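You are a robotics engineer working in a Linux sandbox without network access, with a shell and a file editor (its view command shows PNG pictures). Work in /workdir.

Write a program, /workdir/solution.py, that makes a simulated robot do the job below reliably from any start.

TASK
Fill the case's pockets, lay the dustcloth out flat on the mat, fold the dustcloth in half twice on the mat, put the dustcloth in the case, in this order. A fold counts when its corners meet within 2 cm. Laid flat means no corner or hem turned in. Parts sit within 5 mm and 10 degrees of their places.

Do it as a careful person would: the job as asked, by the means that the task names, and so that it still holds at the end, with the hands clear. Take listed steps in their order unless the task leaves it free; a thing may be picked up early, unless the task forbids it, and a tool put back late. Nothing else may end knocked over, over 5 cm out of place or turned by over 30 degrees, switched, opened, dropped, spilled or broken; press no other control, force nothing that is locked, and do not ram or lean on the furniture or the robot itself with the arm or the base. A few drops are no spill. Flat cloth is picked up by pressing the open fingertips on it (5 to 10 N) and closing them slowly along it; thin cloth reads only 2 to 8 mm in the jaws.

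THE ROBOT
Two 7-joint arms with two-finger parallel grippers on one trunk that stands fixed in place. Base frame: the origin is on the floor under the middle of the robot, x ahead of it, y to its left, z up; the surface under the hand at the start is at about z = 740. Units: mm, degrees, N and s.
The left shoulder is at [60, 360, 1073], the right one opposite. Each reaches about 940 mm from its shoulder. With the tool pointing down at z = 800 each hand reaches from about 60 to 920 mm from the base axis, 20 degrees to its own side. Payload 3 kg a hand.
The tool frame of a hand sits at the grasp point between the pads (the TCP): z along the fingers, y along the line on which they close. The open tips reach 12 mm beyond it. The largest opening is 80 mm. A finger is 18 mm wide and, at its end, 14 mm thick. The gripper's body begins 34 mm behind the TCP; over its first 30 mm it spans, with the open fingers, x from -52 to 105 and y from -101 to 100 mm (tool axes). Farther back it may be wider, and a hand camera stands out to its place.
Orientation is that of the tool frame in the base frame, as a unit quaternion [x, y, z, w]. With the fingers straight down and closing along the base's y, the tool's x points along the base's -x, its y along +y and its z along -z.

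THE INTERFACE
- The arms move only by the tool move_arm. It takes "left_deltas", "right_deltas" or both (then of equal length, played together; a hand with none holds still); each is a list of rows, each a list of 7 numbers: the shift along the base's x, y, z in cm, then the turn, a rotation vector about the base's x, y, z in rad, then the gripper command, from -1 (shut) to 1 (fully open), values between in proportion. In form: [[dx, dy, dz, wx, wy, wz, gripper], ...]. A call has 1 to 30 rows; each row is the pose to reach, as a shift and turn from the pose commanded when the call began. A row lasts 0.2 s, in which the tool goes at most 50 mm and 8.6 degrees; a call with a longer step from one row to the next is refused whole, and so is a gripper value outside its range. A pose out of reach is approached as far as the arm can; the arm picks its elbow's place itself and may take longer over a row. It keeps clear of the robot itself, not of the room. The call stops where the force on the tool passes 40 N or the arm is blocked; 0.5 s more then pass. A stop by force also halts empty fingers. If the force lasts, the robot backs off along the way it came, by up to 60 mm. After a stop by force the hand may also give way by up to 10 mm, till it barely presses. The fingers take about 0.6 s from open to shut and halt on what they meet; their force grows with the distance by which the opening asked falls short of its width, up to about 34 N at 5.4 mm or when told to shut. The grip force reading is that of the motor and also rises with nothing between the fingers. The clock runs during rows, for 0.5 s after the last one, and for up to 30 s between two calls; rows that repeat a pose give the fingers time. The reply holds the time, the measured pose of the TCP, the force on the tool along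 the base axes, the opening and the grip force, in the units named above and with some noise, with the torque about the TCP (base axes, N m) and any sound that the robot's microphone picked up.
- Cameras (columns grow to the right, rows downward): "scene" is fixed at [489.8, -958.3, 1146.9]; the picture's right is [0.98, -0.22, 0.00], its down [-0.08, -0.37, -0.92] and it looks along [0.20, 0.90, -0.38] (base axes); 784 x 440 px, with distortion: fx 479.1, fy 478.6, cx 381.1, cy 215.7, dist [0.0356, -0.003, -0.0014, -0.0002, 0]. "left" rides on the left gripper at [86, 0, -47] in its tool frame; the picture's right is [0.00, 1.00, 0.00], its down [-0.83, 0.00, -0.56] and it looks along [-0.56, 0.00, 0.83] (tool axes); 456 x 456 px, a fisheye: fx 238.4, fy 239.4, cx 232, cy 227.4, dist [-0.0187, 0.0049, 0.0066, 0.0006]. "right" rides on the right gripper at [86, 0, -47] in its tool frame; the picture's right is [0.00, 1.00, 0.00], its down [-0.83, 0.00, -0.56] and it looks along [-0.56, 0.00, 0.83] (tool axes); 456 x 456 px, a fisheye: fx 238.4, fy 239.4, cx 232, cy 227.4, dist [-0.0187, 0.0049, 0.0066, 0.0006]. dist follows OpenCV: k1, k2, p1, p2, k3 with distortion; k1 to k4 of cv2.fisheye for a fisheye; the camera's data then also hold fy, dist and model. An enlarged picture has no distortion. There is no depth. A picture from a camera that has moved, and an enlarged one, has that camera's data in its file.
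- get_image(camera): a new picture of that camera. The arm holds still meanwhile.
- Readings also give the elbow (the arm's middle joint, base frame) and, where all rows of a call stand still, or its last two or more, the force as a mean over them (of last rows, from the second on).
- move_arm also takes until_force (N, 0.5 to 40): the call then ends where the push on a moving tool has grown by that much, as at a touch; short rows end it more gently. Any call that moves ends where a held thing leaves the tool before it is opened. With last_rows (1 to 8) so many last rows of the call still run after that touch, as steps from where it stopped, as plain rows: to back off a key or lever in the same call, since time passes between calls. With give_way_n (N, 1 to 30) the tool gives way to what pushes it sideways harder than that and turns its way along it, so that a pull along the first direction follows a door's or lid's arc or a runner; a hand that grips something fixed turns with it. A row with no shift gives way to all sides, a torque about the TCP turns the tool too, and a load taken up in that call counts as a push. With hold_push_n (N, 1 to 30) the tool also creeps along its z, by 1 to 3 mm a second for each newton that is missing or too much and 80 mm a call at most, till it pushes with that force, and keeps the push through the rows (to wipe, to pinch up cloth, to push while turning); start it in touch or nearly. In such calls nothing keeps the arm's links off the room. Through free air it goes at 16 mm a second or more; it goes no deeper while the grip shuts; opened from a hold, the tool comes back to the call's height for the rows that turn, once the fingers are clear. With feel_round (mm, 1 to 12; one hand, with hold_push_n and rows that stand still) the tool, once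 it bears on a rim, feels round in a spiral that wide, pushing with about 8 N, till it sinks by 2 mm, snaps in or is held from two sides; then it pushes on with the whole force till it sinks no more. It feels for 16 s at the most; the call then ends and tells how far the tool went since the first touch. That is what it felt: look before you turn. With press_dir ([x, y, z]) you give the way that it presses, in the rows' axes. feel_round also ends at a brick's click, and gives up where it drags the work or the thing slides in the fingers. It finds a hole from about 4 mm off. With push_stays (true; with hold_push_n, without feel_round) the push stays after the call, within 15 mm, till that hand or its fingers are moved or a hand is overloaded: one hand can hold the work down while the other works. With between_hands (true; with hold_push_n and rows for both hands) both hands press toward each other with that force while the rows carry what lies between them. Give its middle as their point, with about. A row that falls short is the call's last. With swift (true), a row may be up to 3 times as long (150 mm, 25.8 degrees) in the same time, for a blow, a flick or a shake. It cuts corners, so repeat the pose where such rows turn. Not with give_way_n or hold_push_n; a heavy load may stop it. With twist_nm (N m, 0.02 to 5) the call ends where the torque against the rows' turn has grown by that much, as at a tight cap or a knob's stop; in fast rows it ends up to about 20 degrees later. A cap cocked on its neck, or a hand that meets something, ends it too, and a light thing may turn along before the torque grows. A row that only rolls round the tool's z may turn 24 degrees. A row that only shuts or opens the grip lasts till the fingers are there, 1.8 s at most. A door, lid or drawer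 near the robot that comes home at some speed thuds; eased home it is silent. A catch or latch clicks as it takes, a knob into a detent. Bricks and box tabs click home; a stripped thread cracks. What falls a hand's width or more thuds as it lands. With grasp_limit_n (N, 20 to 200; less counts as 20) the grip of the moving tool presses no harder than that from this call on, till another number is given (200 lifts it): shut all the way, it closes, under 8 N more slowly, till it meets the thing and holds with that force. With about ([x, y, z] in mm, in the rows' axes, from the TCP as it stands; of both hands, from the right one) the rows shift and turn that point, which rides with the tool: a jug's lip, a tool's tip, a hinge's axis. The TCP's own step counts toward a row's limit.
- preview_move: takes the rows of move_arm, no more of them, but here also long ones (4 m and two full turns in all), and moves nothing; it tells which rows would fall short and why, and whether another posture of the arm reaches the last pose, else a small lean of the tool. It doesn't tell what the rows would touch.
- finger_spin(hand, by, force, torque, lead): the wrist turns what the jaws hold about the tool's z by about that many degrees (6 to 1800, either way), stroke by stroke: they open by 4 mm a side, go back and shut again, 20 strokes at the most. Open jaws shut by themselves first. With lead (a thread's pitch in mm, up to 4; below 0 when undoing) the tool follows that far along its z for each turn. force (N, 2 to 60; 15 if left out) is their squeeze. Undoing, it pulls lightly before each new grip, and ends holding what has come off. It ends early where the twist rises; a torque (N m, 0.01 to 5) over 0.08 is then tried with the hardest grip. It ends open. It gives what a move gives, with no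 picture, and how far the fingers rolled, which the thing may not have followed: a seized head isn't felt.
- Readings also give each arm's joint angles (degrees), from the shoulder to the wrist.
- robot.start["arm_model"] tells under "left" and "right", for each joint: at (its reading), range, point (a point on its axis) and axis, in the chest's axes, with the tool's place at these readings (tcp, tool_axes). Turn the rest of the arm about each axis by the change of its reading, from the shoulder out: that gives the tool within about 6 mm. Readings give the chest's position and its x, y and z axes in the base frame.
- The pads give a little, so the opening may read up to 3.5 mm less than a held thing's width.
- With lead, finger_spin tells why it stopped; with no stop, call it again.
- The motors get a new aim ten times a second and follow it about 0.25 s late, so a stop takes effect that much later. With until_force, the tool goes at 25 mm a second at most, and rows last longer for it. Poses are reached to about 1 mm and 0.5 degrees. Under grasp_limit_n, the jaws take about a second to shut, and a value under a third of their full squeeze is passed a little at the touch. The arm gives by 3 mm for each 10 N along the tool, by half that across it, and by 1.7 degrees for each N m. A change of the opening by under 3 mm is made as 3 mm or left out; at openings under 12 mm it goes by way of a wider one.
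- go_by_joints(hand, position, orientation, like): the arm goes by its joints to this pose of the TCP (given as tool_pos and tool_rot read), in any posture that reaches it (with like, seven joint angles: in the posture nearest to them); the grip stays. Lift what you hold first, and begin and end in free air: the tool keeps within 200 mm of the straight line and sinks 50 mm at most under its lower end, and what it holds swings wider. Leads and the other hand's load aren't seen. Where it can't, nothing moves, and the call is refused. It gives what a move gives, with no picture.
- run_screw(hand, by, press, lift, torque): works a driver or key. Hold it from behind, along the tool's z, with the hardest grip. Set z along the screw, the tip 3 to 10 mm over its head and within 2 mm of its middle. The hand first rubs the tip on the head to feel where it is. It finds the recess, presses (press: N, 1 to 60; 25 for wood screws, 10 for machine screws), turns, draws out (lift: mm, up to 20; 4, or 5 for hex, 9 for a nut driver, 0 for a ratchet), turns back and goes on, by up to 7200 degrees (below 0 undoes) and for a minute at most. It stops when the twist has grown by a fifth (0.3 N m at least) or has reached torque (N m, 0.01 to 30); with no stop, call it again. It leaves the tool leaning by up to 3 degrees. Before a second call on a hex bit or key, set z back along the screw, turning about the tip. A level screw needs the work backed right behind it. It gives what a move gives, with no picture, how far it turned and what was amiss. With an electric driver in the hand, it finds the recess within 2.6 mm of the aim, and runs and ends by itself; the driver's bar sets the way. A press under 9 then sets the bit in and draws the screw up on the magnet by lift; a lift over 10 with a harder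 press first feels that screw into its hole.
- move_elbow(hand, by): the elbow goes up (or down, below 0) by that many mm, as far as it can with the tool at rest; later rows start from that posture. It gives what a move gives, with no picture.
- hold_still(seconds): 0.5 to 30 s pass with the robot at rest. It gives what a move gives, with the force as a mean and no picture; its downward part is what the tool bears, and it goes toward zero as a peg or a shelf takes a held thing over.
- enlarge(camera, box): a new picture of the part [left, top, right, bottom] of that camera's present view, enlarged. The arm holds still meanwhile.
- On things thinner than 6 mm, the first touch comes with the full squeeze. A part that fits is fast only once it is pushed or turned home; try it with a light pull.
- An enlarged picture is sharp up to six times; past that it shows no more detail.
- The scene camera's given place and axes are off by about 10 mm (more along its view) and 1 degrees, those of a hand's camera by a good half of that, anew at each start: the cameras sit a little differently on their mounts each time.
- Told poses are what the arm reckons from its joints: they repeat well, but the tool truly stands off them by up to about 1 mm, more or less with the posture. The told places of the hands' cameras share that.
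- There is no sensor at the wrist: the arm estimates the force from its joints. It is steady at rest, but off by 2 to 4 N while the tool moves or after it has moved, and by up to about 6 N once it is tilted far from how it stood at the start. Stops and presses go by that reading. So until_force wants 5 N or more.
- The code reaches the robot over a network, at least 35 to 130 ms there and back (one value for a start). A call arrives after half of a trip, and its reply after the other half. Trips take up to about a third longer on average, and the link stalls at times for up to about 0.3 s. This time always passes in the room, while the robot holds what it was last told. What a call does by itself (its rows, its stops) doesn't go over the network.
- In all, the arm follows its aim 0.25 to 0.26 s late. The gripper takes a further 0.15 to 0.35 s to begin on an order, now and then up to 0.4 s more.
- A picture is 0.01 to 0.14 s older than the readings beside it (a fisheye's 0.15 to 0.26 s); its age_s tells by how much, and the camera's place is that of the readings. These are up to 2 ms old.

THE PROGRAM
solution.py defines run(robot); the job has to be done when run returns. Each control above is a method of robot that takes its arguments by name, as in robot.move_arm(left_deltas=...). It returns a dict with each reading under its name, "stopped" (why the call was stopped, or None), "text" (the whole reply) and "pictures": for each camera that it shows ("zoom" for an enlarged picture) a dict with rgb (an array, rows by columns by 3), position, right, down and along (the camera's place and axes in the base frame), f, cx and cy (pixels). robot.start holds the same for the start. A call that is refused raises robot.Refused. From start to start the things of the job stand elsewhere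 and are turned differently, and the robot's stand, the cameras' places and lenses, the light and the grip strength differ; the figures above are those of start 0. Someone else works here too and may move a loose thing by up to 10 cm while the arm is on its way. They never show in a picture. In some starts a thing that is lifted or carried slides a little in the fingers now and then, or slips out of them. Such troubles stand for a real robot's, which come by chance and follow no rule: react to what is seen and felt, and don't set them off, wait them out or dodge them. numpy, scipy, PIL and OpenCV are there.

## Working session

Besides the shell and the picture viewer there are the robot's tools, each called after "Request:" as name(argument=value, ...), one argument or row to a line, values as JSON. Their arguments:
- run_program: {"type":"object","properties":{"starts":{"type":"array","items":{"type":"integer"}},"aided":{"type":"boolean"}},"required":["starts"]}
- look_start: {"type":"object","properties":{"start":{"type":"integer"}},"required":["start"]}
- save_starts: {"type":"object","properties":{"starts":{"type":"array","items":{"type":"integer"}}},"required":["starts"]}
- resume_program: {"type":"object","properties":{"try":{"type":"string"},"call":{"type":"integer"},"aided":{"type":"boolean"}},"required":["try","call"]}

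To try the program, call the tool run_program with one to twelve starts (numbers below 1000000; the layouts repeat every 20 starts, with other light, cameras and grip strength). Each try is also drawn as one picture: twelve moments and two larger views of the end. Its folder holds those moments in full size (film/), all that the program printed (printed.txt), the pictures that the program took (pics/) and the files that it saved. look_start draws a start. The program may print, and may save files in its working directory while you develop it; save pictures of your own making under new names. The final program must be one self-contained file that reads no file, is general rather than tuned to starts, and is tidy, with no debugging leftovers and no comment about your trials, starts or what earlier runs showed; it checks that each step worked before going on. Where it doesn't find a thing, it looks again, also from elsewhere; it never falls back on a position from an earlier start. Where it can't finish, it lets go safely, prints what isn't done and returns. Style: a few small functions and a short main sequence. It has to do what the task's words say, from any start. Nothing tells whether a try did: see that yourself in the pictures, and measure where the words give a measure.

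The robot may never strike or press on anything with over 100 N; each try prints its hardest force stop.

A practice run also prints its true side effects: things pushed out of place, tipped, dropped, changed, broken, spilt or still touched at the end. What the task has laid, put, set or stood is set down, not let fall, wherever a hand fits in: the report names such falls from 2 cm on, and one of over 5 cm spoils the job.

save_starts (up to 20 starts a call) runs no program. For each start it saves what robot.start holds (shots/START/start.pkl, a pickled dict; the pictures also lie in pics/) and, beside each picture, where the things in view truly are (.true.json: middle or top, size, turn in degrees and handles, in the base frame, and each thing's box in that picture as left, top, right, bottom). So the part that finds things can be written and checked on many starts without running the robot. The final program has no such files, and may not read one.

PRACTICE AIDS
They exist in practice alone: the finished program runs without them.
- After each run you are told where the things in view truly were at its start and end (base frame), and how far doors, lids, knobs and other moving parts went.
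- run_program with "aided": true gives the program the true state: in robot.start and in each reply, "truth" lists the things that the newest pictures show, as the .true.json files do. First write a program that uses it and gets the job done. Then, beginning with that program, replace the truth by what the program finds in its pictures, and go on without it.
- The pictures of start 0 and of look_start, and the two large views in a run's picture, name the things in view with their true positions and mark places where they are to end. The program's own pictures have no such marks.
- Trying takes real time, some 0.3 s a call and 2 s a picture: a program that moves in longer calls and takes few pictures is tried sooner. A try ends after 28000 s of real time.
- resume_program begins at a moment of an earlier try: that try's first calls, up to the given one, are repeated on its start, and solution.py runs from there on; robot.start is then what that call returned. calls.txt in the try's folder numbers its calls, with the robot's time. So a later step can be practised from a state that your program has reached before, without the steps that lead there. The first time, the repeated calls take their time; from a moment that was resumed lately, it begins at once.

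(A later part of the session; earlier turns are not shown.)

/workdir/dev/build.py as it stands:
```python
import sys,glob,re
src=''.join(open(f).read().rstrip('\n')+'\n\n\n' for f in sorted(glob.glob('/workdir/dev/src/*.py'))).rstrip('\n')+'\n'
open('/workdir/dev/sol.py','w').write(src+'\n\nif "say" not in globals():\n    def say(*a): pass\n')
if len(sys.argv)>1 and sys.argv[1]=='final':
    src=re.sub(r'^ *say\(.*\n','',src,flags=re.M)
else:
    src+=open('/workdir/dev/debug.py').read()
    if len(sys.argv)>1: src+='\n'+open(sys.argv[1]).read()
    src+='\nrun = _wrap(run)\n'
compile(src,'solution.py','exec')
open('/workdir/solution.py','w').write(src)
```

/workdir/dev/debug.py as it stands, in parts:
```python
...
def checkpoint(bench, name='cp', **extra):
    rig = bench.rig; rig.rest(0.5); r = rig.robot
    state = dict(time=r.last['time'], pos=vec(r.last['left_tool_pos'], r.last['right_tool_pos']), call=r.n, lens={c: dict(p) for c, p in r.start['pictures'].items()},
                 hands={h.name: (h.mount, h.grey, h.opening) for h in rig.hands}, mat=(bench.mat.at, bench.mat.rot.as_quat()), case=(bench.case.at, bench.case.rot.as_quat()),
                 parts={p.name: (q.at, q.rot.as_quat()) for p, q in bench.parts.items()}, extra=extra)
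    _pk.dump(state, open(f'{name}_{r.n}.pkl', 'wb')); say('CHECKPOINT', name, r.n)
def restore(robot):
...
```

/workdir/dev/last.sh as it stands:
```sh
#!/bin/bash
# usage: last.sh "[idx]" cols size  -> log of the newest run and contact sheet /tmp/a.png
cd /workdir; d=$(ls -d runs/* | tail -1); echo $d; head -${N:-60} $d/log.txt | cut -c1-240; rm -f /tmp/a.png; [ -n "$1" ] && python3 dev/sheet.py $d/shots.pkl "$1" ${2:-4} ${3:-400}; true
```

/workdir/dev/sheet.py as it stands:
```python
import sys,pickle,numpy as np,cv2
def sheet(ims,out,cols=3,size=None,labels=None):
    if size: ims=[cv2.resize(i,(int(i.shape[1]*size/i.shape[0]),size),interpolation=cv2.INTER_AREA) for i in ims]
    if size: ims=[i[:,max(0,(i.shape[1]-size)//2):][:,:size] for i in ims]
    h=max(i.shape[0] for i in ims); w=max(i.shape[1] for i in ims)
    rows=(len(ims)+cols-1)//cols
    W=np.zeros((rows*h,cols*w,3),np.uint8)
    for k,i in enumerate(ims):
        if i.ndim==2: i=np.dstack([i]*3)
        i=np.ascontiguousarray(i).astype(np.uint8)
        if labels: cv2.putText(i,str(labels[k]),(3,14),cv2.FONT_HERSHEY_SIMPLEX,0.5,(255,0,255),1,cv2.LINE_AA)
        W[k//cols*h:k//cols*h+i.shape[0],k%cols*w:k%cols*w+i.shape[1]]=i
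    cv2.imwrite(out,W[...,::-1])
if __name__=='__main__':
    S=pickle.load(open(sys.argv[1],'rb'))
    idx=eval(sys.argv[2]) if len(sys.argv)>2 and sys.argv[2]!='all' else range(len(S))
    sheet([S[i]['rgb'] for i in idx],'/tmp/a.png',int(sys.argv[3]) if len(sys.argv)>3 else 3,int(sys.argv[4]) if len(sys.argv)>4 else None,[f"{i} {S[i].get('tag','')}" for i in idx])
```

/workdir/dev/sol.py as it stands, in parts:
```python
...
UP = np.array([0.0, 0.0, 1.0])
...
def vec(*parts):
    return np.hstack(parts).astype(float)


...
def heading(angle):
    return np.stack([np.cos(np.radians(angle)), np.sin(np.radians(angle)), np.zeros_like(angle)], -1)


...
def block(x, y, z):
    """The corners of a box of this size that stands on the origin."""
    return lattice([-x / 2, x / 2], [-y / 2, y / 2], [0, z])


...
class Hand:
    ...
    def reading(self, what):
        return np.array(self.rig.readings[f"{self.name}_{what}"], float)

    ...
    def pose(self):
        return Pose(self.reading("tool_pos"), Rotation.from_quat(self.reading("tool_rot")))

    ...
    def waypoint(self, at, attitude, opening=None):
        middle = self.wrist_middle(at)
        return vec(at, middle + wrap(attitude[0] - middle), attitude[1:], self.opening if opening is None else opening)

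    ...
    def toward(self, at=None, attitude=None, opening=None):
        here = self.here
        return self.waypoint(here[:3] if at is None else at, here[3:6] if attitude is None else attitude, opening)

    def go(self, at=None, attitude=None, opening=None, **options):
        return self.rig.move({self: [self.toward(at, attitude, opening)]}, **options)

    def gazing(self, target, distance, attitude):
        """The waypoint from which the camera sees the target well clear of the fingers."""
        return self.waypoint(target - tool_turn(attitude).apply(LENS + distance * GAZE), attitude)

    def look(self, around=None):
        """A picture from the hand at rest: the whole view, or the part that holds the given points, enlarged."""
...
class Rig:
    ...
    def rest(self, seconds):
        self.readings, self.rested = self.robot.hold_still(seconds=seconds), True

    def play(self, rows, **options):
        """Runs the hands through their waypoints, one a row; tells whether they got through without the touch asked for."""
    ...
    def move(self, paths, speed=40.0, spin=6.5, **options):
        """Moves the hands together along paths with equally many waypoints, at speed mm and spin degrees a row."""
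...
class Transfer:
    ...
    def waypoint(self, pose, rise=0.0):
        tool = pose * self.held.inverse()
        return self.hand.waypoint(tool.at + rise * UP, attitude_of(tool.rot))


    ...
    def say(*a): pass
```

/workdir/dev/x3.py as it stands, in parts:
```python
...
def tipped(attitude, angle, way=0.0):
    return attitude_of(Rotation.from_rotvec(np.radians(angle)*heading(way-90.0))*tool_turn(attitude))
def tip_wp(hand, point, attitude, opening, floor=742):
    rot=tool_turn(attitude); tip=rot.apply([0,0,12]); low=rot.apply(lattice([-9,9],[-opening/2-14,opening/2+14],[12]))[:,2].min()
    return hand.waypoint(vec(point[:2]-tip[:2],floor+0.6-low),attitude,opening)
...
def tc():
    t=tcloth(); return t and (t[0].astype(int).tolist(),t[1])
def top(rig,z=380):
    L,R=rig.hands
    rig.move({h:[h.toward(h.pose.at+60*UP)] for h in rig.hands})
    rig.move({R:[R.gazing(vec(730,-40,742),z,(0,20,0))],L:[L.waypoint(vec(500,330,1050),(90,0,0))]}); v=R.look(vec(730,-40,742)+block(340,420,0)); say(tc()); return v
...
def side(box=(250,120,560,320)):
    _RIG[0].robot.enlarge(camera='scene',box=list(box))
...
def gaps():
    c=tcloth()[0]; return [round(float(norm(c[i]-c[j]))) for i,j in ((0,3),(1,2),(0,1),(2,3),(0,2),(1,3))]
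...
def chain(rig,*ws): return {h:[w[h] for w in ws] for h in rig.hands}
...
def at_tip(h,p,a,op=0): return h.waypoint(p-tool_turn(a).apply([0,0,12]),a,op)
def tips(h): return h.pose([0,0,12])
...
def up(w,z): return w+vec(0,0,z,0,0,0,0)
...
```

```bash
cd /workdir; dev/last.sh all 4 400 | cut -c1-320 | head -40
```

```text
runs/091_start4
restored /workdir/runs/089_start4/cpx_509.pkl 1.331662479035506
[511 t895.0] [  10.    35.7   24.7  135.4 -140.    48.2   65.8] [ 295.9  284.  1286. ] [  10.    33.7   21.7  137.9 -144.2   47.1   69.3] [ 289.9 -287.9 1293. ]
[520 t903.5] width 2.3 2.3 ([[510, 67, 761], [513, 66, 758], [802, 68, 743], [798, 69, 754]], 0.51) [288, 289, 4, 12, 293, 285]
[523 t904.6] [  11.1   37.    25.1  129.8 -136.3   46.4   61.8] [ 298.9  277.9 1279.9] [  10.9   34.7   22.3  132.6 -140.6   44.9   65.4] [ 293.  -282.9 1289. ]
[524 t906.0] CHECKPOINT cpx 524
[524 t906.0] 526.2 778.8
[524 t906.0] left  row 6: the arm is stretched; short by 7.0 mm
[525 t910.1] ([[632, 68, 867], [633, 67, 864], [801, 68, 743], [797, 68, 754]], 0.31)
[526 t910.1] [ -8.7  37.2  37.1 112.4 -50.3  29.9 -27.5] [ 308.1  347.2 1285.1] [ -9.5  34.6  34.8 115.4 -48.5  27.2 -29.3] [ 300.1 -353.  1293.9]
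   [text] 527 ['left hand can: row 19 (row 19: the arm is stretched; short by 6.0 mm and 0.0 degrees)']
[527 t914.5] ([[777, 68, 786], [776, 67, 783], [801, 68, 743], [795, 68, 759]], 0.25) [32, 47, 3, 17, 49, 31]
   [stop] 532 stopped in row 7 (left hand): the arm was blocked; the commanded pose  [-0.8, -0.8, 0.5] [1.0, -2.3, 0.6]
real 65 cpu 1
```

View /tmp/a.png

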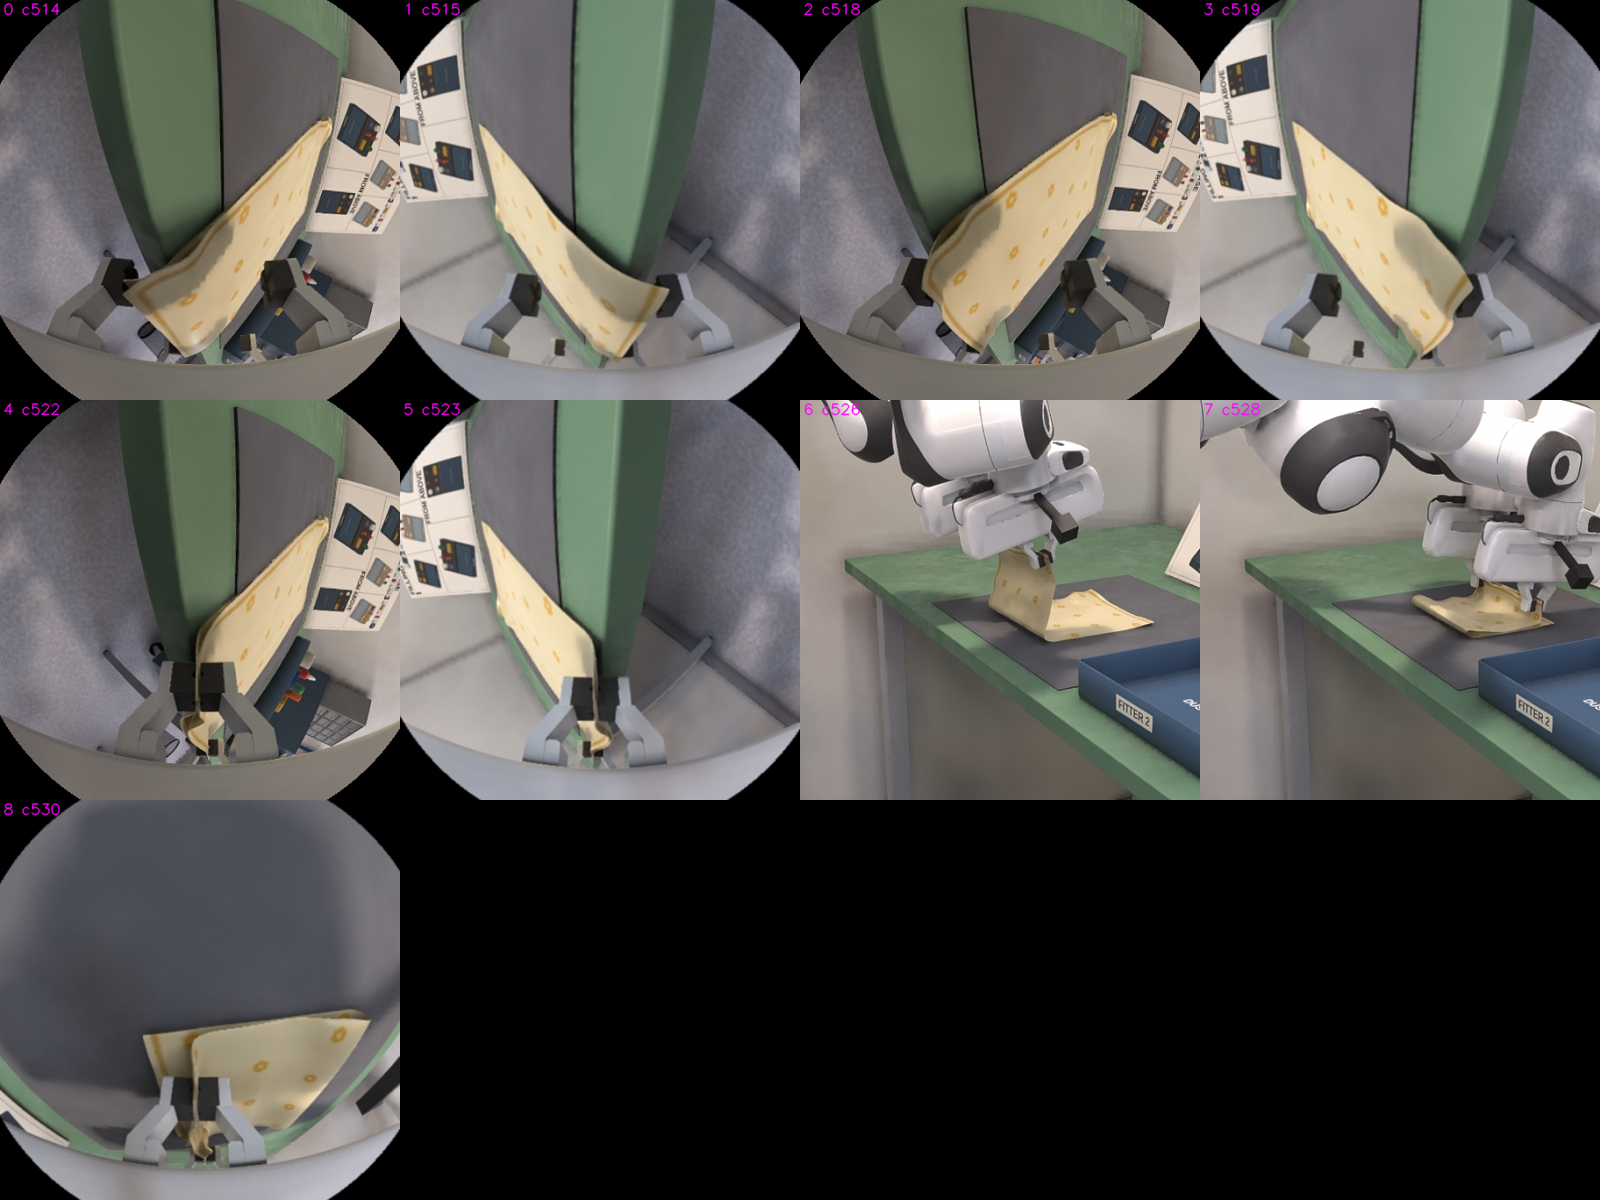

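```bash
cd /workdir
for n in 063 071 072; do d=$(ls -d runs/${n}_* | head -1); echo "=== $d"; cat $d/solution.py | tac | awk '/^def run/{print; exit} {print}' | tac | cut -c1-300 | tail -14; cut -c1-230 $d/log.txt | tail -12; done
```

```text
=== runs/063_start4
    W={R:tip_wp(R,N+(H[:,0].mean()+overlap-9)*n,a,44),L:edge_wp(L,O-d*n,(phi+90,-18,0),44)}
    up=lambda z,out=0:{h:w+vec(h.side*n[:2]*out,z,0,0,0,0) for h,w in W.items()}
    rig.move({R:[up(40)[R]]}); rig.move(chain(rig,{L:up(60,80)[L],R:up(40)[R]},up(30),up(7))); rig.move(chain(rig,up(-0.5)),speed=1.5)
    close_both(rig,rig.hands,44); R.look(); L.look()
    span=norm((L.pose.at-R.pose.at)[:2]); M=(L.pose.at+R.pose.at)/2*[1,1,0]
    P=lambda m,z,ph,tip=0: pair(rig,m+z*UP,ph,span+more,tip,ph-90,-18,0)
    rig.move(chain(rig,P(M,960,phi+90)),speed=12); side((250,100,500,350)); say(tc(),gaps(),L.reading('contact_force'),R.reading('contact_force'))
    X=lambda x:vec(x,-40,0)
    rig.move(chain(rig,P(X(770),960,90,15),P(X(840),935,90,28)),speed=10,spin=3); rig.rest(1); say(tc(),gaps())
    rig.move(chain(rig,P(X(815),915,90,26),P(X(655),790,90,18),P(X(605),774,90,18)),speed=10,spin=3); say(tc(),gaps())
    rig.move({h:[h.toward(opening=20)]*2+[h.toward(h.pose.at+[-25,0,15],opening=20),h.toward(h.pose.at+[-25,40*h.side,80],opening=20)] for h in rig.hands},speed=10)
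    top(rig); say(gaps()); checkpoint(bench,'cpx')

run = _wrap(run)
restored /workdir/runs/052_start4/cpx_506.pkl 0.2449489742783648
[506 t884.7] variant 1
[513 t893.8] [-2.5 11.5 -3.5 10.2] ([[897, 66, 743], [656, -190, 743], [652, -189, 749], [890, 57, 751]], 0.51) [14, 7, 352, 342, 354, 340]
   [stop] 517 stopped in row 8 (right hand): the held thing left the tool; the comma [-0.2, -0.2, 1.6] [0.5, -2.3, 1.8]
[519 t916.7] closed dt 14.8 WIDTH [2.  1.7] [1.7 1.7]
[524 t921.9] ([[786, -55, 782], [767, -73, 783], [756, -65, 788], [778, -41, 788]], 0.07) [17, 14, 26, 33, 32, 34] [ 0.5 -0.6 -1. ] [ 1.4 -0.7 -0.3]
[526 t929.9] ([[869, -110, 766], [834, -102, 762], [833, -89, 764], [869, -91, 769]], 0.08) [19, 13, 36, 36, 42, 37]
[528 t937.4] ([[770, -107, 743], [767, -96, 744], [767, -87, 743], [769, -88, 753]], 0.25) [21, 9, 11, 10, 20, 12]
[533 t947.0] ([[771, -107, 743], [768, -96, 744], [767, -87, 743], [769, -88, 753]], 0.26)
[533 t947.0] [22, 9, 11, 10, 20, 12]
[534 t948.1] CHECKPOINT cpx 534
real 109 cpu 1
=== runs/071_start4
    rig.move({R:[R.toward(at+[0,0,15],opening=0)]},speed=5)
    rig.move({R:[R.toward(at+[30,0,90]),R.toward(at+[110,0,230])]},speed=14); rig.rest(0.5); say(R.reading('width'),tc(),gaps()); side((250,100,500,350))
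    B=lambda y,z,tip=0: R.waypoint(vec(676,y,z),tipped((180,0,0),tip,-90))
    if v==0:
        rig.move({R:[B(-500,985),B(-515,935,20)]},speed=14,spin=4); rig.rest(1); say(tc(),gaps()); scene(); checkpoint(bench,'cpx')
        rig.move({R:[B(-495,905,20),B(-385,815,10),B(-345,780,0)]},speed=10,spin=3)
    else:
        rig.move({R:[B(-585,985),B(-590,940,20)]},speed=14,spin=4); rig.rest(1); say(tc(),gaps()); scene(); checkpoint(bench,'cpx')
        rig.move({R:[B(-480,860,20),B(-400,815,10),B(-345,780,0)]},speed=10,spin=3)
    say(tc(),gaps()); scene()
    rig.move({R:[R.toward(opening=24)]*2+[R.toward(R.pose.at+[0,20,10],opening=24),R.toward(R.pose.at+[0,25,80],opening=24)]},speed=10)
    rig.move({R:[R.gazing(vec(676,-410,744),260,(180,10,0))]}); R.look(vec(676,-410,744)+block(200,250,40)); say(tc(),gaps())

run = _wrap(run)
restored /workdir/runs/063_start4/cpx_534.pkl 0.28284271247461296
[534 t948.1] variant 0
[534 t948.1] ([[771, -107, 743], [768, -96, 744], [767, -87, 743], [769, -88, 753]], 0.26) [22, 9, 11, 10, 20, 12]
[539 t960.2] bite 2.6 [23.8  2.3  0. ] ([[773, -106, 743], [770, -96, 744], [767, -87, 743], [767, -89, 753]], 0.24) [21, 10, 10, 10, 20, 12]
[544 t967.7] 2.6 ([[742, -95, 808], [720, -96, 811], [713, -88, 814], [782, -61, 832]], 0.08) [58, 11, 22, 76, 30, 74]
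[548 t978.7] ([[618, -528, 755], [615, -504, 758], [620, -495, 761], [627, -555, 786]], 0.08) [42, 11, 24, 65, 34, 59]
[550 t979.9] CHECKPOINT cpx 550
[551 t985.6] ([[609, -504, 745], [607, -491, 745], [616, -459, 745], [615, -486, 758]], 0.23) [23, 33, 13, 30, 46, 16]
[556 t991.9] ([[610, -504, 745], [607, -491, 745], [616, -459, 745], [615, -487, 758]], 0.26) [22, 33, 13, 31, 45, 16]
real 97 cpu 1
=== runs/072_start4
    rig.move({R:[R.toward(at+[0,0,15],opening=0)]},speed=5)
    rig.move({R:[R.toward(at+[30,0,90]),R.toward(at+[110,0,230])]},speed=14); rig.rest(0.5); say(R.reading('width'),tc(),gaps()); side((250,100,500,350))
    B=lambda y,z,tip=0: R.waypoint(vec(676,y,z),tipped((180,0,0),tip,-90))
    if v==0:
        rig.move({R:[B(-500,985),B(-515,935,20)]},speed=14,spin=4); rig.rest(1); say(tc(),gaps()); scene(); checkpoint(bench,'cpx')
        rig.move({R:[B(-495,905,20),B(-385,815,10),B(-345,780,0)]},speed=10,spin=3)
    else:
        rig.move({R:[B(-585,985),B(-590,940,20)]},speed=14,spin=4); rig.rest(1); say(tc(),gaps()); scene(); checkpoint(bench,'cpx')
        rig.move({R:[B(-480,860,20),B(-400,815,10),B(-345,780,0)]},speed=10,spin=3)
    say(tc(),gaps()); scene()
    rig.move({R:[R.toward(opening=24)]*2+[R.toward(R.pose.at+[0,20,10],opening=24),R.toward(R.pose.at+[0,25,80],opening=24)]},speed=10)
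    rig.move({R:[R.gazing(vec(676,-410,744),260,(180,10,0))]}); R.look(vec(676,-410,744)+block(200,250,40)); say(tc(),gaps())

run = _wrap(run)
restored /workdir/runs/063_start4/cpx_534.pkl 0.28284271247461296
[534 t948.1] variant 1
[534 t948.1] ([[771, -107, 743], [768, -96, 744], [767, -87, 743], [769, -88, 753]], 0.26) [22, 9, 11, 10, 20, 12]
[539 t960.2] bite 2.6 [23.8  2.3  0. ] ([[773, -106, 743], [770, -96, 744], [767, -87, 743], [767, -89, 753]], 0.24) [21, 10, 10, 10, 20, 12]
[544 t967.8] 2.6 ([[742, -93, 809], [720, -93, 812], [712, -86, 815], [785, -57, 833]], 0.08) [61, 11, 22, 81, 31, 77]
[548 t979.9] ([[614, -595, 760], [623, -573, 762], [630, -564, 764], [630, -651, 794]], 0.08) [67, 12, 24, 92, 35, 85]
[550 t981.1] CHECKPOINT cpx 550
[552 t988.4] ([[594, -498, 748], [598, -496, 745], [601, -495, 745], [590, -470, 758]], 0.23) [30, 3, 5, 30, 8, 30]
[557 t994.6] ([[594, -497, 749], [598, -495, 745], [601, -494, 745], [591, -471, 758]], 0.27) [28, 3, 6, 28, 9, 28]
real 116 cpu 1
```

```bash
cd /workdir && cat >> dev/xp.py <<'EOF'
def bite2(h,p,way,facing,opening,inside,tilt=6,push=8):
    rig=h.rig; n=heading(float(way)); a=tipped((facing,0,0),tilt,way); w=tip_wp(h,vec(p[:2],0)+n*(inside-opening/2),a,opening,742)
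    rig.move({h:[up(w,70),up(w,12)]}); h.go(w[:3],speed=1.5); h.look(); u=n*np.cos(np.radians(tilt))
    for k in range(5):
        op=min(opening,h.reading('width')); at=h.pose.at
        try:
            rig.play({h:[h.toward(opening=op)]*(3 if k==0 else 0)+[h.toward(at+u*(op-o)/2,opening=o) for o in [*np.arange(op,0,-4),0,0]]},hold_push_n=push,press_dir=[0,0,-1]); break
        except Mishap as m:
            if 'left the tool' not in str(m): raise
    say('bite',h.reading('width'),h.pose.at-w[:3],tc(),gaps()); h.look()
def stow(R,way,facing,x=676):
    rig=R.rig; at=R.pose.at; n=heading(float(way))
    rig.move({R:[R.toward(at+[0,0,15],opening=0)]},speed=5)
    rig.move({R:[R.toward(at+30*n+90*UP,(facing,0,0)),R.toward(at+100*n+200*UP,(facing,0,0))]},speed=14); rig.rest(0.5); say('HANG',R.reading('width'),tc(),gaps()); side((250,100,500,350))
    f=facing+90-way
    B=lambda y,z,tip=0: R.waypoint(vec(x,y,z),tipped((f,0,0),tip,90))
    rig.move({R:[B(-200,960,10),B(-225,940,20)]},speed=14,spin=4); rig.rest(1); say(tc(),gaps())
    rig.move({R:[B(-340,860,20),B(-420,815,10),B(-480,778,0)]},speed=10,spin=3); say(tc(),gaps())
    rig.move({R:[R.toward(opening=24)]*2+[R.toward(R.pose.at+[0,-15,10],opening=24),R.toward(R.pose.at+[0,-20,100],opening=24)]},speed=10)
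    rig.move({R:[R.gazing(vec(676,-410,744),260,(f,10,0))]}); R.look(vec(676,-410,744)+block(200,250,40)); say('STOWED',tc(),gaps())
EOF
cat dev/xp.py > dev/x3.py; cat >> dev/x3.py <<'EOF'
def run(robot):
    bench=restore(robot); rig=bench.rig; L,R=rig.hands
    far=bench.extra['far']; ys=dict(zip(rig.hands,bench.extra['ys'])); T=50; YAW=5
    J=lambda: say(L.reading('joint angles'),L.reading('elbow'),R.reading('joint angles'),R.reading('elbow'))
    x0=tips(L)[0]; xe=2*far[0]-291-x0-13; say(x0,xe)
    def F(s,z,t): return {h:at_tip(h,vec(x0+s*(xe-x0),ys[h],z),tipped(tipped((90*h.side,0,0),t,0),YAW*np.sin(np.radians(T)),-90*h.side)) for h in rig.hands}
    ws=F(0.03,775,48),F(0.2,825,35),F(0.45,850,15),F(0.7,825,0),F(0.9,782,-5),F(1,762,-5)
    rig.move(chain(rig,*ws),speed=12,spin=4); say(tc(),gaps())
    rig.move({h:[h.toward(opening=20)]*3+[h.toward(h.pose.at+[4,0,35],opening=20),h.toward(h.pose.at+[-20,30*h.side,90],opening=20)] for h in rig.hands},speed=8); J()
    for h in rig.hands: rig.readings=robot.move_elbow(hand=h.name,by=200)
    J()
    rig.move({L:[L.waypoint(vec(550,250,950),(90,0,0))]}); J()
    for h in rig.hands: rig.readings=robot.move_elbow(hand=h.name,by=200)
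    J()
    top(rig); say('FOLD2',gaps()); J(); checkpoint(bench,'cpx')
    bite2(R,vec(657,-14,0),0,-90,36,15)
    stow(R,0,-90)
EOF
rm -rf /tmp/var; mkdir /tmp/var; python3 dev/build.py dev/x3.py
```

```text
(no output)
```

Request:
resume_program(
  try="091_start4",
  call=524,
  aided=true,
)

```text
start 4: the program crashed; ended at 945 s after 21 calls; force stops 0; side effects: none; picture: runs/092_start4/film.png
truly, at the start (base frame, mm): grease pot middle [625.0, 47.0, 763.0], turned 94.0 degrees; thread lock bottle middle [718.0, 119.0, 782.0], turned 86.0 degrees; tape roll middle [808.0, -160.0, 754.0], turned -58.0 degrees; wax stick middle [802.0, 55.0, 773.0], turned -166.0 degrees; bit box middle [664.0, -173.0, 756.0], turned 96.0 degrees; short screwdriver middle [761.0, -34.0, 756.0], turned -142.0 degrees; dustcloth middle [804.0, 258.0, 764.0], its own corners [[733.0, 298.0, 741.0], [778.0, 188.0, 740.0], [819.0, 167.0, 741.0], [877.0, 369.0, 743.0]], 24% lying open; mat top [745.0, -50.0, 742.0], turned -90.0 degrees; case top [676.0, -410.0, 744.0], turned -90.0 degrees
truly, at the end (base frame, mm): grease pot middle [888.0, -325.0, 793.0], turned 45.0 degrees; thread lock bottle middle [894.0, -399.0, 812.0], turned 52.0 degrees; tape roll middle [814.0, -332.0, 784.0], turned -87.0 degrees; wax stick middle [814.0, -404.0, 803.0], turned 169.0 degrees; bit box middle [812.0, -482.0, 786.0], turned 90.0 degrees; short screwdriver middle [891.0, -480.0, 794.0], turned 135.0 degrees; dustcloth middle [732.0, -13.0, 745.0], its own corners [[805.0, 68.0, 753.0], [799.0, 65.0, 756.0], [801.0, 69.0, 743.0], [801.0, 69.0, 744.0]], 25% lying open; mat top [745.0, -50.0, 742.0], turned -90.0 degrees; case top [676.0, -410.0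, 744.0], turned -90.0 degrees; leaflet middle [1067.0, -87.0, 873.0], turned -91.0 degrees; blue kit case middle [750.0, -410.0, 763.0], turned -90.0 degrees
Traceback (most recent call last):
  File "solution.py", line 925, in run
    try: fn(rec)
         ~~^^^^^
  File "solution.py", line 1178, in run
    stow(R,0,-90)
    ~~~~^^^^^^^^^
  File "solution.py", line 1154, in stow
    rig.move({R:[R.toward(at+[0,0,15],opening=0)]},speed=5)
    ~~~~~~~~^^^^^^^^^^^^^^^^^^^^^^^^^^^^^^^^^^^^^^^^^^^^^^^
  File "solution.py", line 344, in move
    if not self.play(dict(zip(paths, chunk.swapaxes(0, 1))), **options):
           ~~~~~~~~~^^^^^^^^^^^^^^^^^^^^^^^^^^^^^^^^^^^^^^^^^^^^^^^^^^^
  File "solution.py", line 331, in play
    raise Mishap(stop)
<run_path>.Mishap: stopped in row 3 (right hand): the held thing left the tool; the commanded pose is now the measured one
```

```bash
cd /workdir; dev/last.sh all 3 500 | cut -c1-320 | head -40
```

```text
runs/092_start4
restored /workdir/runs/091_start4/cpx_524.pkl 0.39999999999998614
[524 t906.0] 526.3 771.7
[526 t913.5] ([[774, 67, 783], [773, 66, 780], [801, 68, 743], [796, 68, 758]], 0.26) [33, 46, 3, 16, 48, 32]
[527 t917.9] [ -5.3  59.9  41.   68.6 -32.1  66.6 -55.9] [ 368.1  333.9 1177. ] [ -6.9  56.7  38.   72.7 -29.2  64.4 -58.1] [ 363.9 -346.1 1192. ]
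[529 t920.9] [ 11.9  52.4  12.8  69.7  -5.6  62.2 -67.3] [ 349.1  280.  1202.1] [ 15.4  49.6   4.2  73.4   2.3  60.8 -72.9] [ 342.  -276.1 1214.9]
[530 t923.0] [ -0.9   2.2  13.5 135.6  -0.6  42.  -77.1] [ 152.   341.9 1386. ] [ 15.4  49.7   4.3  73.4   2.2  60.8 -72.8] [ 342.  -276.1 1214.9]
[532 t924.8] [ -0.8   2.2  13.5 135.5  -0.7  42.2 -77.1] [ 153.1  342.  1385.9] [ 15.4  49.6   4.3  73.4   2.2  60.8 -72.8] [ 342.  -276.1 1214.9]
[536 t930.7] ([[806, 68, 753], [801, 66, 756], [801, 68, 743], [801, 69, 744]], 0.26)
[536 t930.7] FOLD2 [10, 13, 6, 1, 11, 12]
[536 t930.7] [ -3.7 -17.    7.3 140.2   2.6  56.9 -88. ] [  46.1  348.9 1399. ] [  14.5   19.    16.   102.4  -21.8   43.2 -137.2] [ 226.1 -293.8 1346.1]
[537 t931.9] CHECKPOINT cpx 537
[542 t942.7] bite 0.0 [19.   0.4  0.4] ([[805, 67, 753], [799, 65, 756], [801, 69, 743], [801, 69, 744]], 0.24) [10, 14, 7, 1, 11, 13]
   [stop] 545 stopped in row 3 (right hand): the held thing left the tool; the comma [0.9, 0.1, 0.1] [1.6, -1.7, 1.2]
real 61 cpu 1
```

View /tmp/a.png

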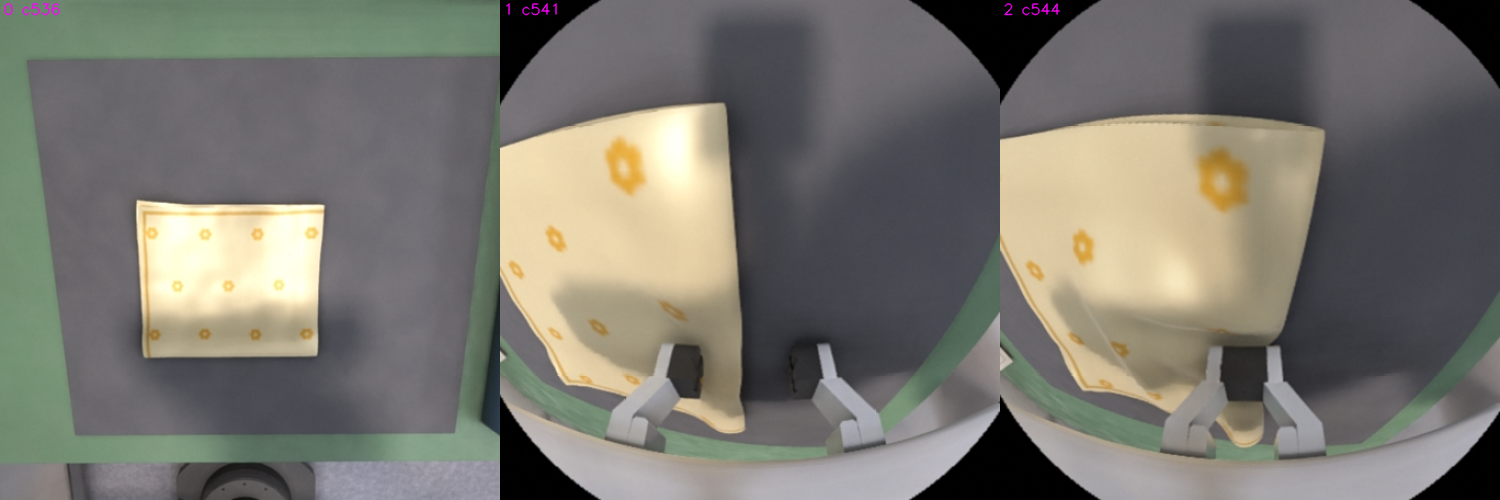

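```bash
cd /workdir; ls; wc -l dev/src/*.py dev/xp.py dev/debug.py
```

```text
dev
pics
runs
shots
solution.py
start0
  348 dev/src/10_core.py
  184 dev/src/20_things.py
  101 dev/src/30_bench.py
  243 dev/src/40_parts.py
  206 dev/xp.py
   72 dev/debug.py
 1154 total
```

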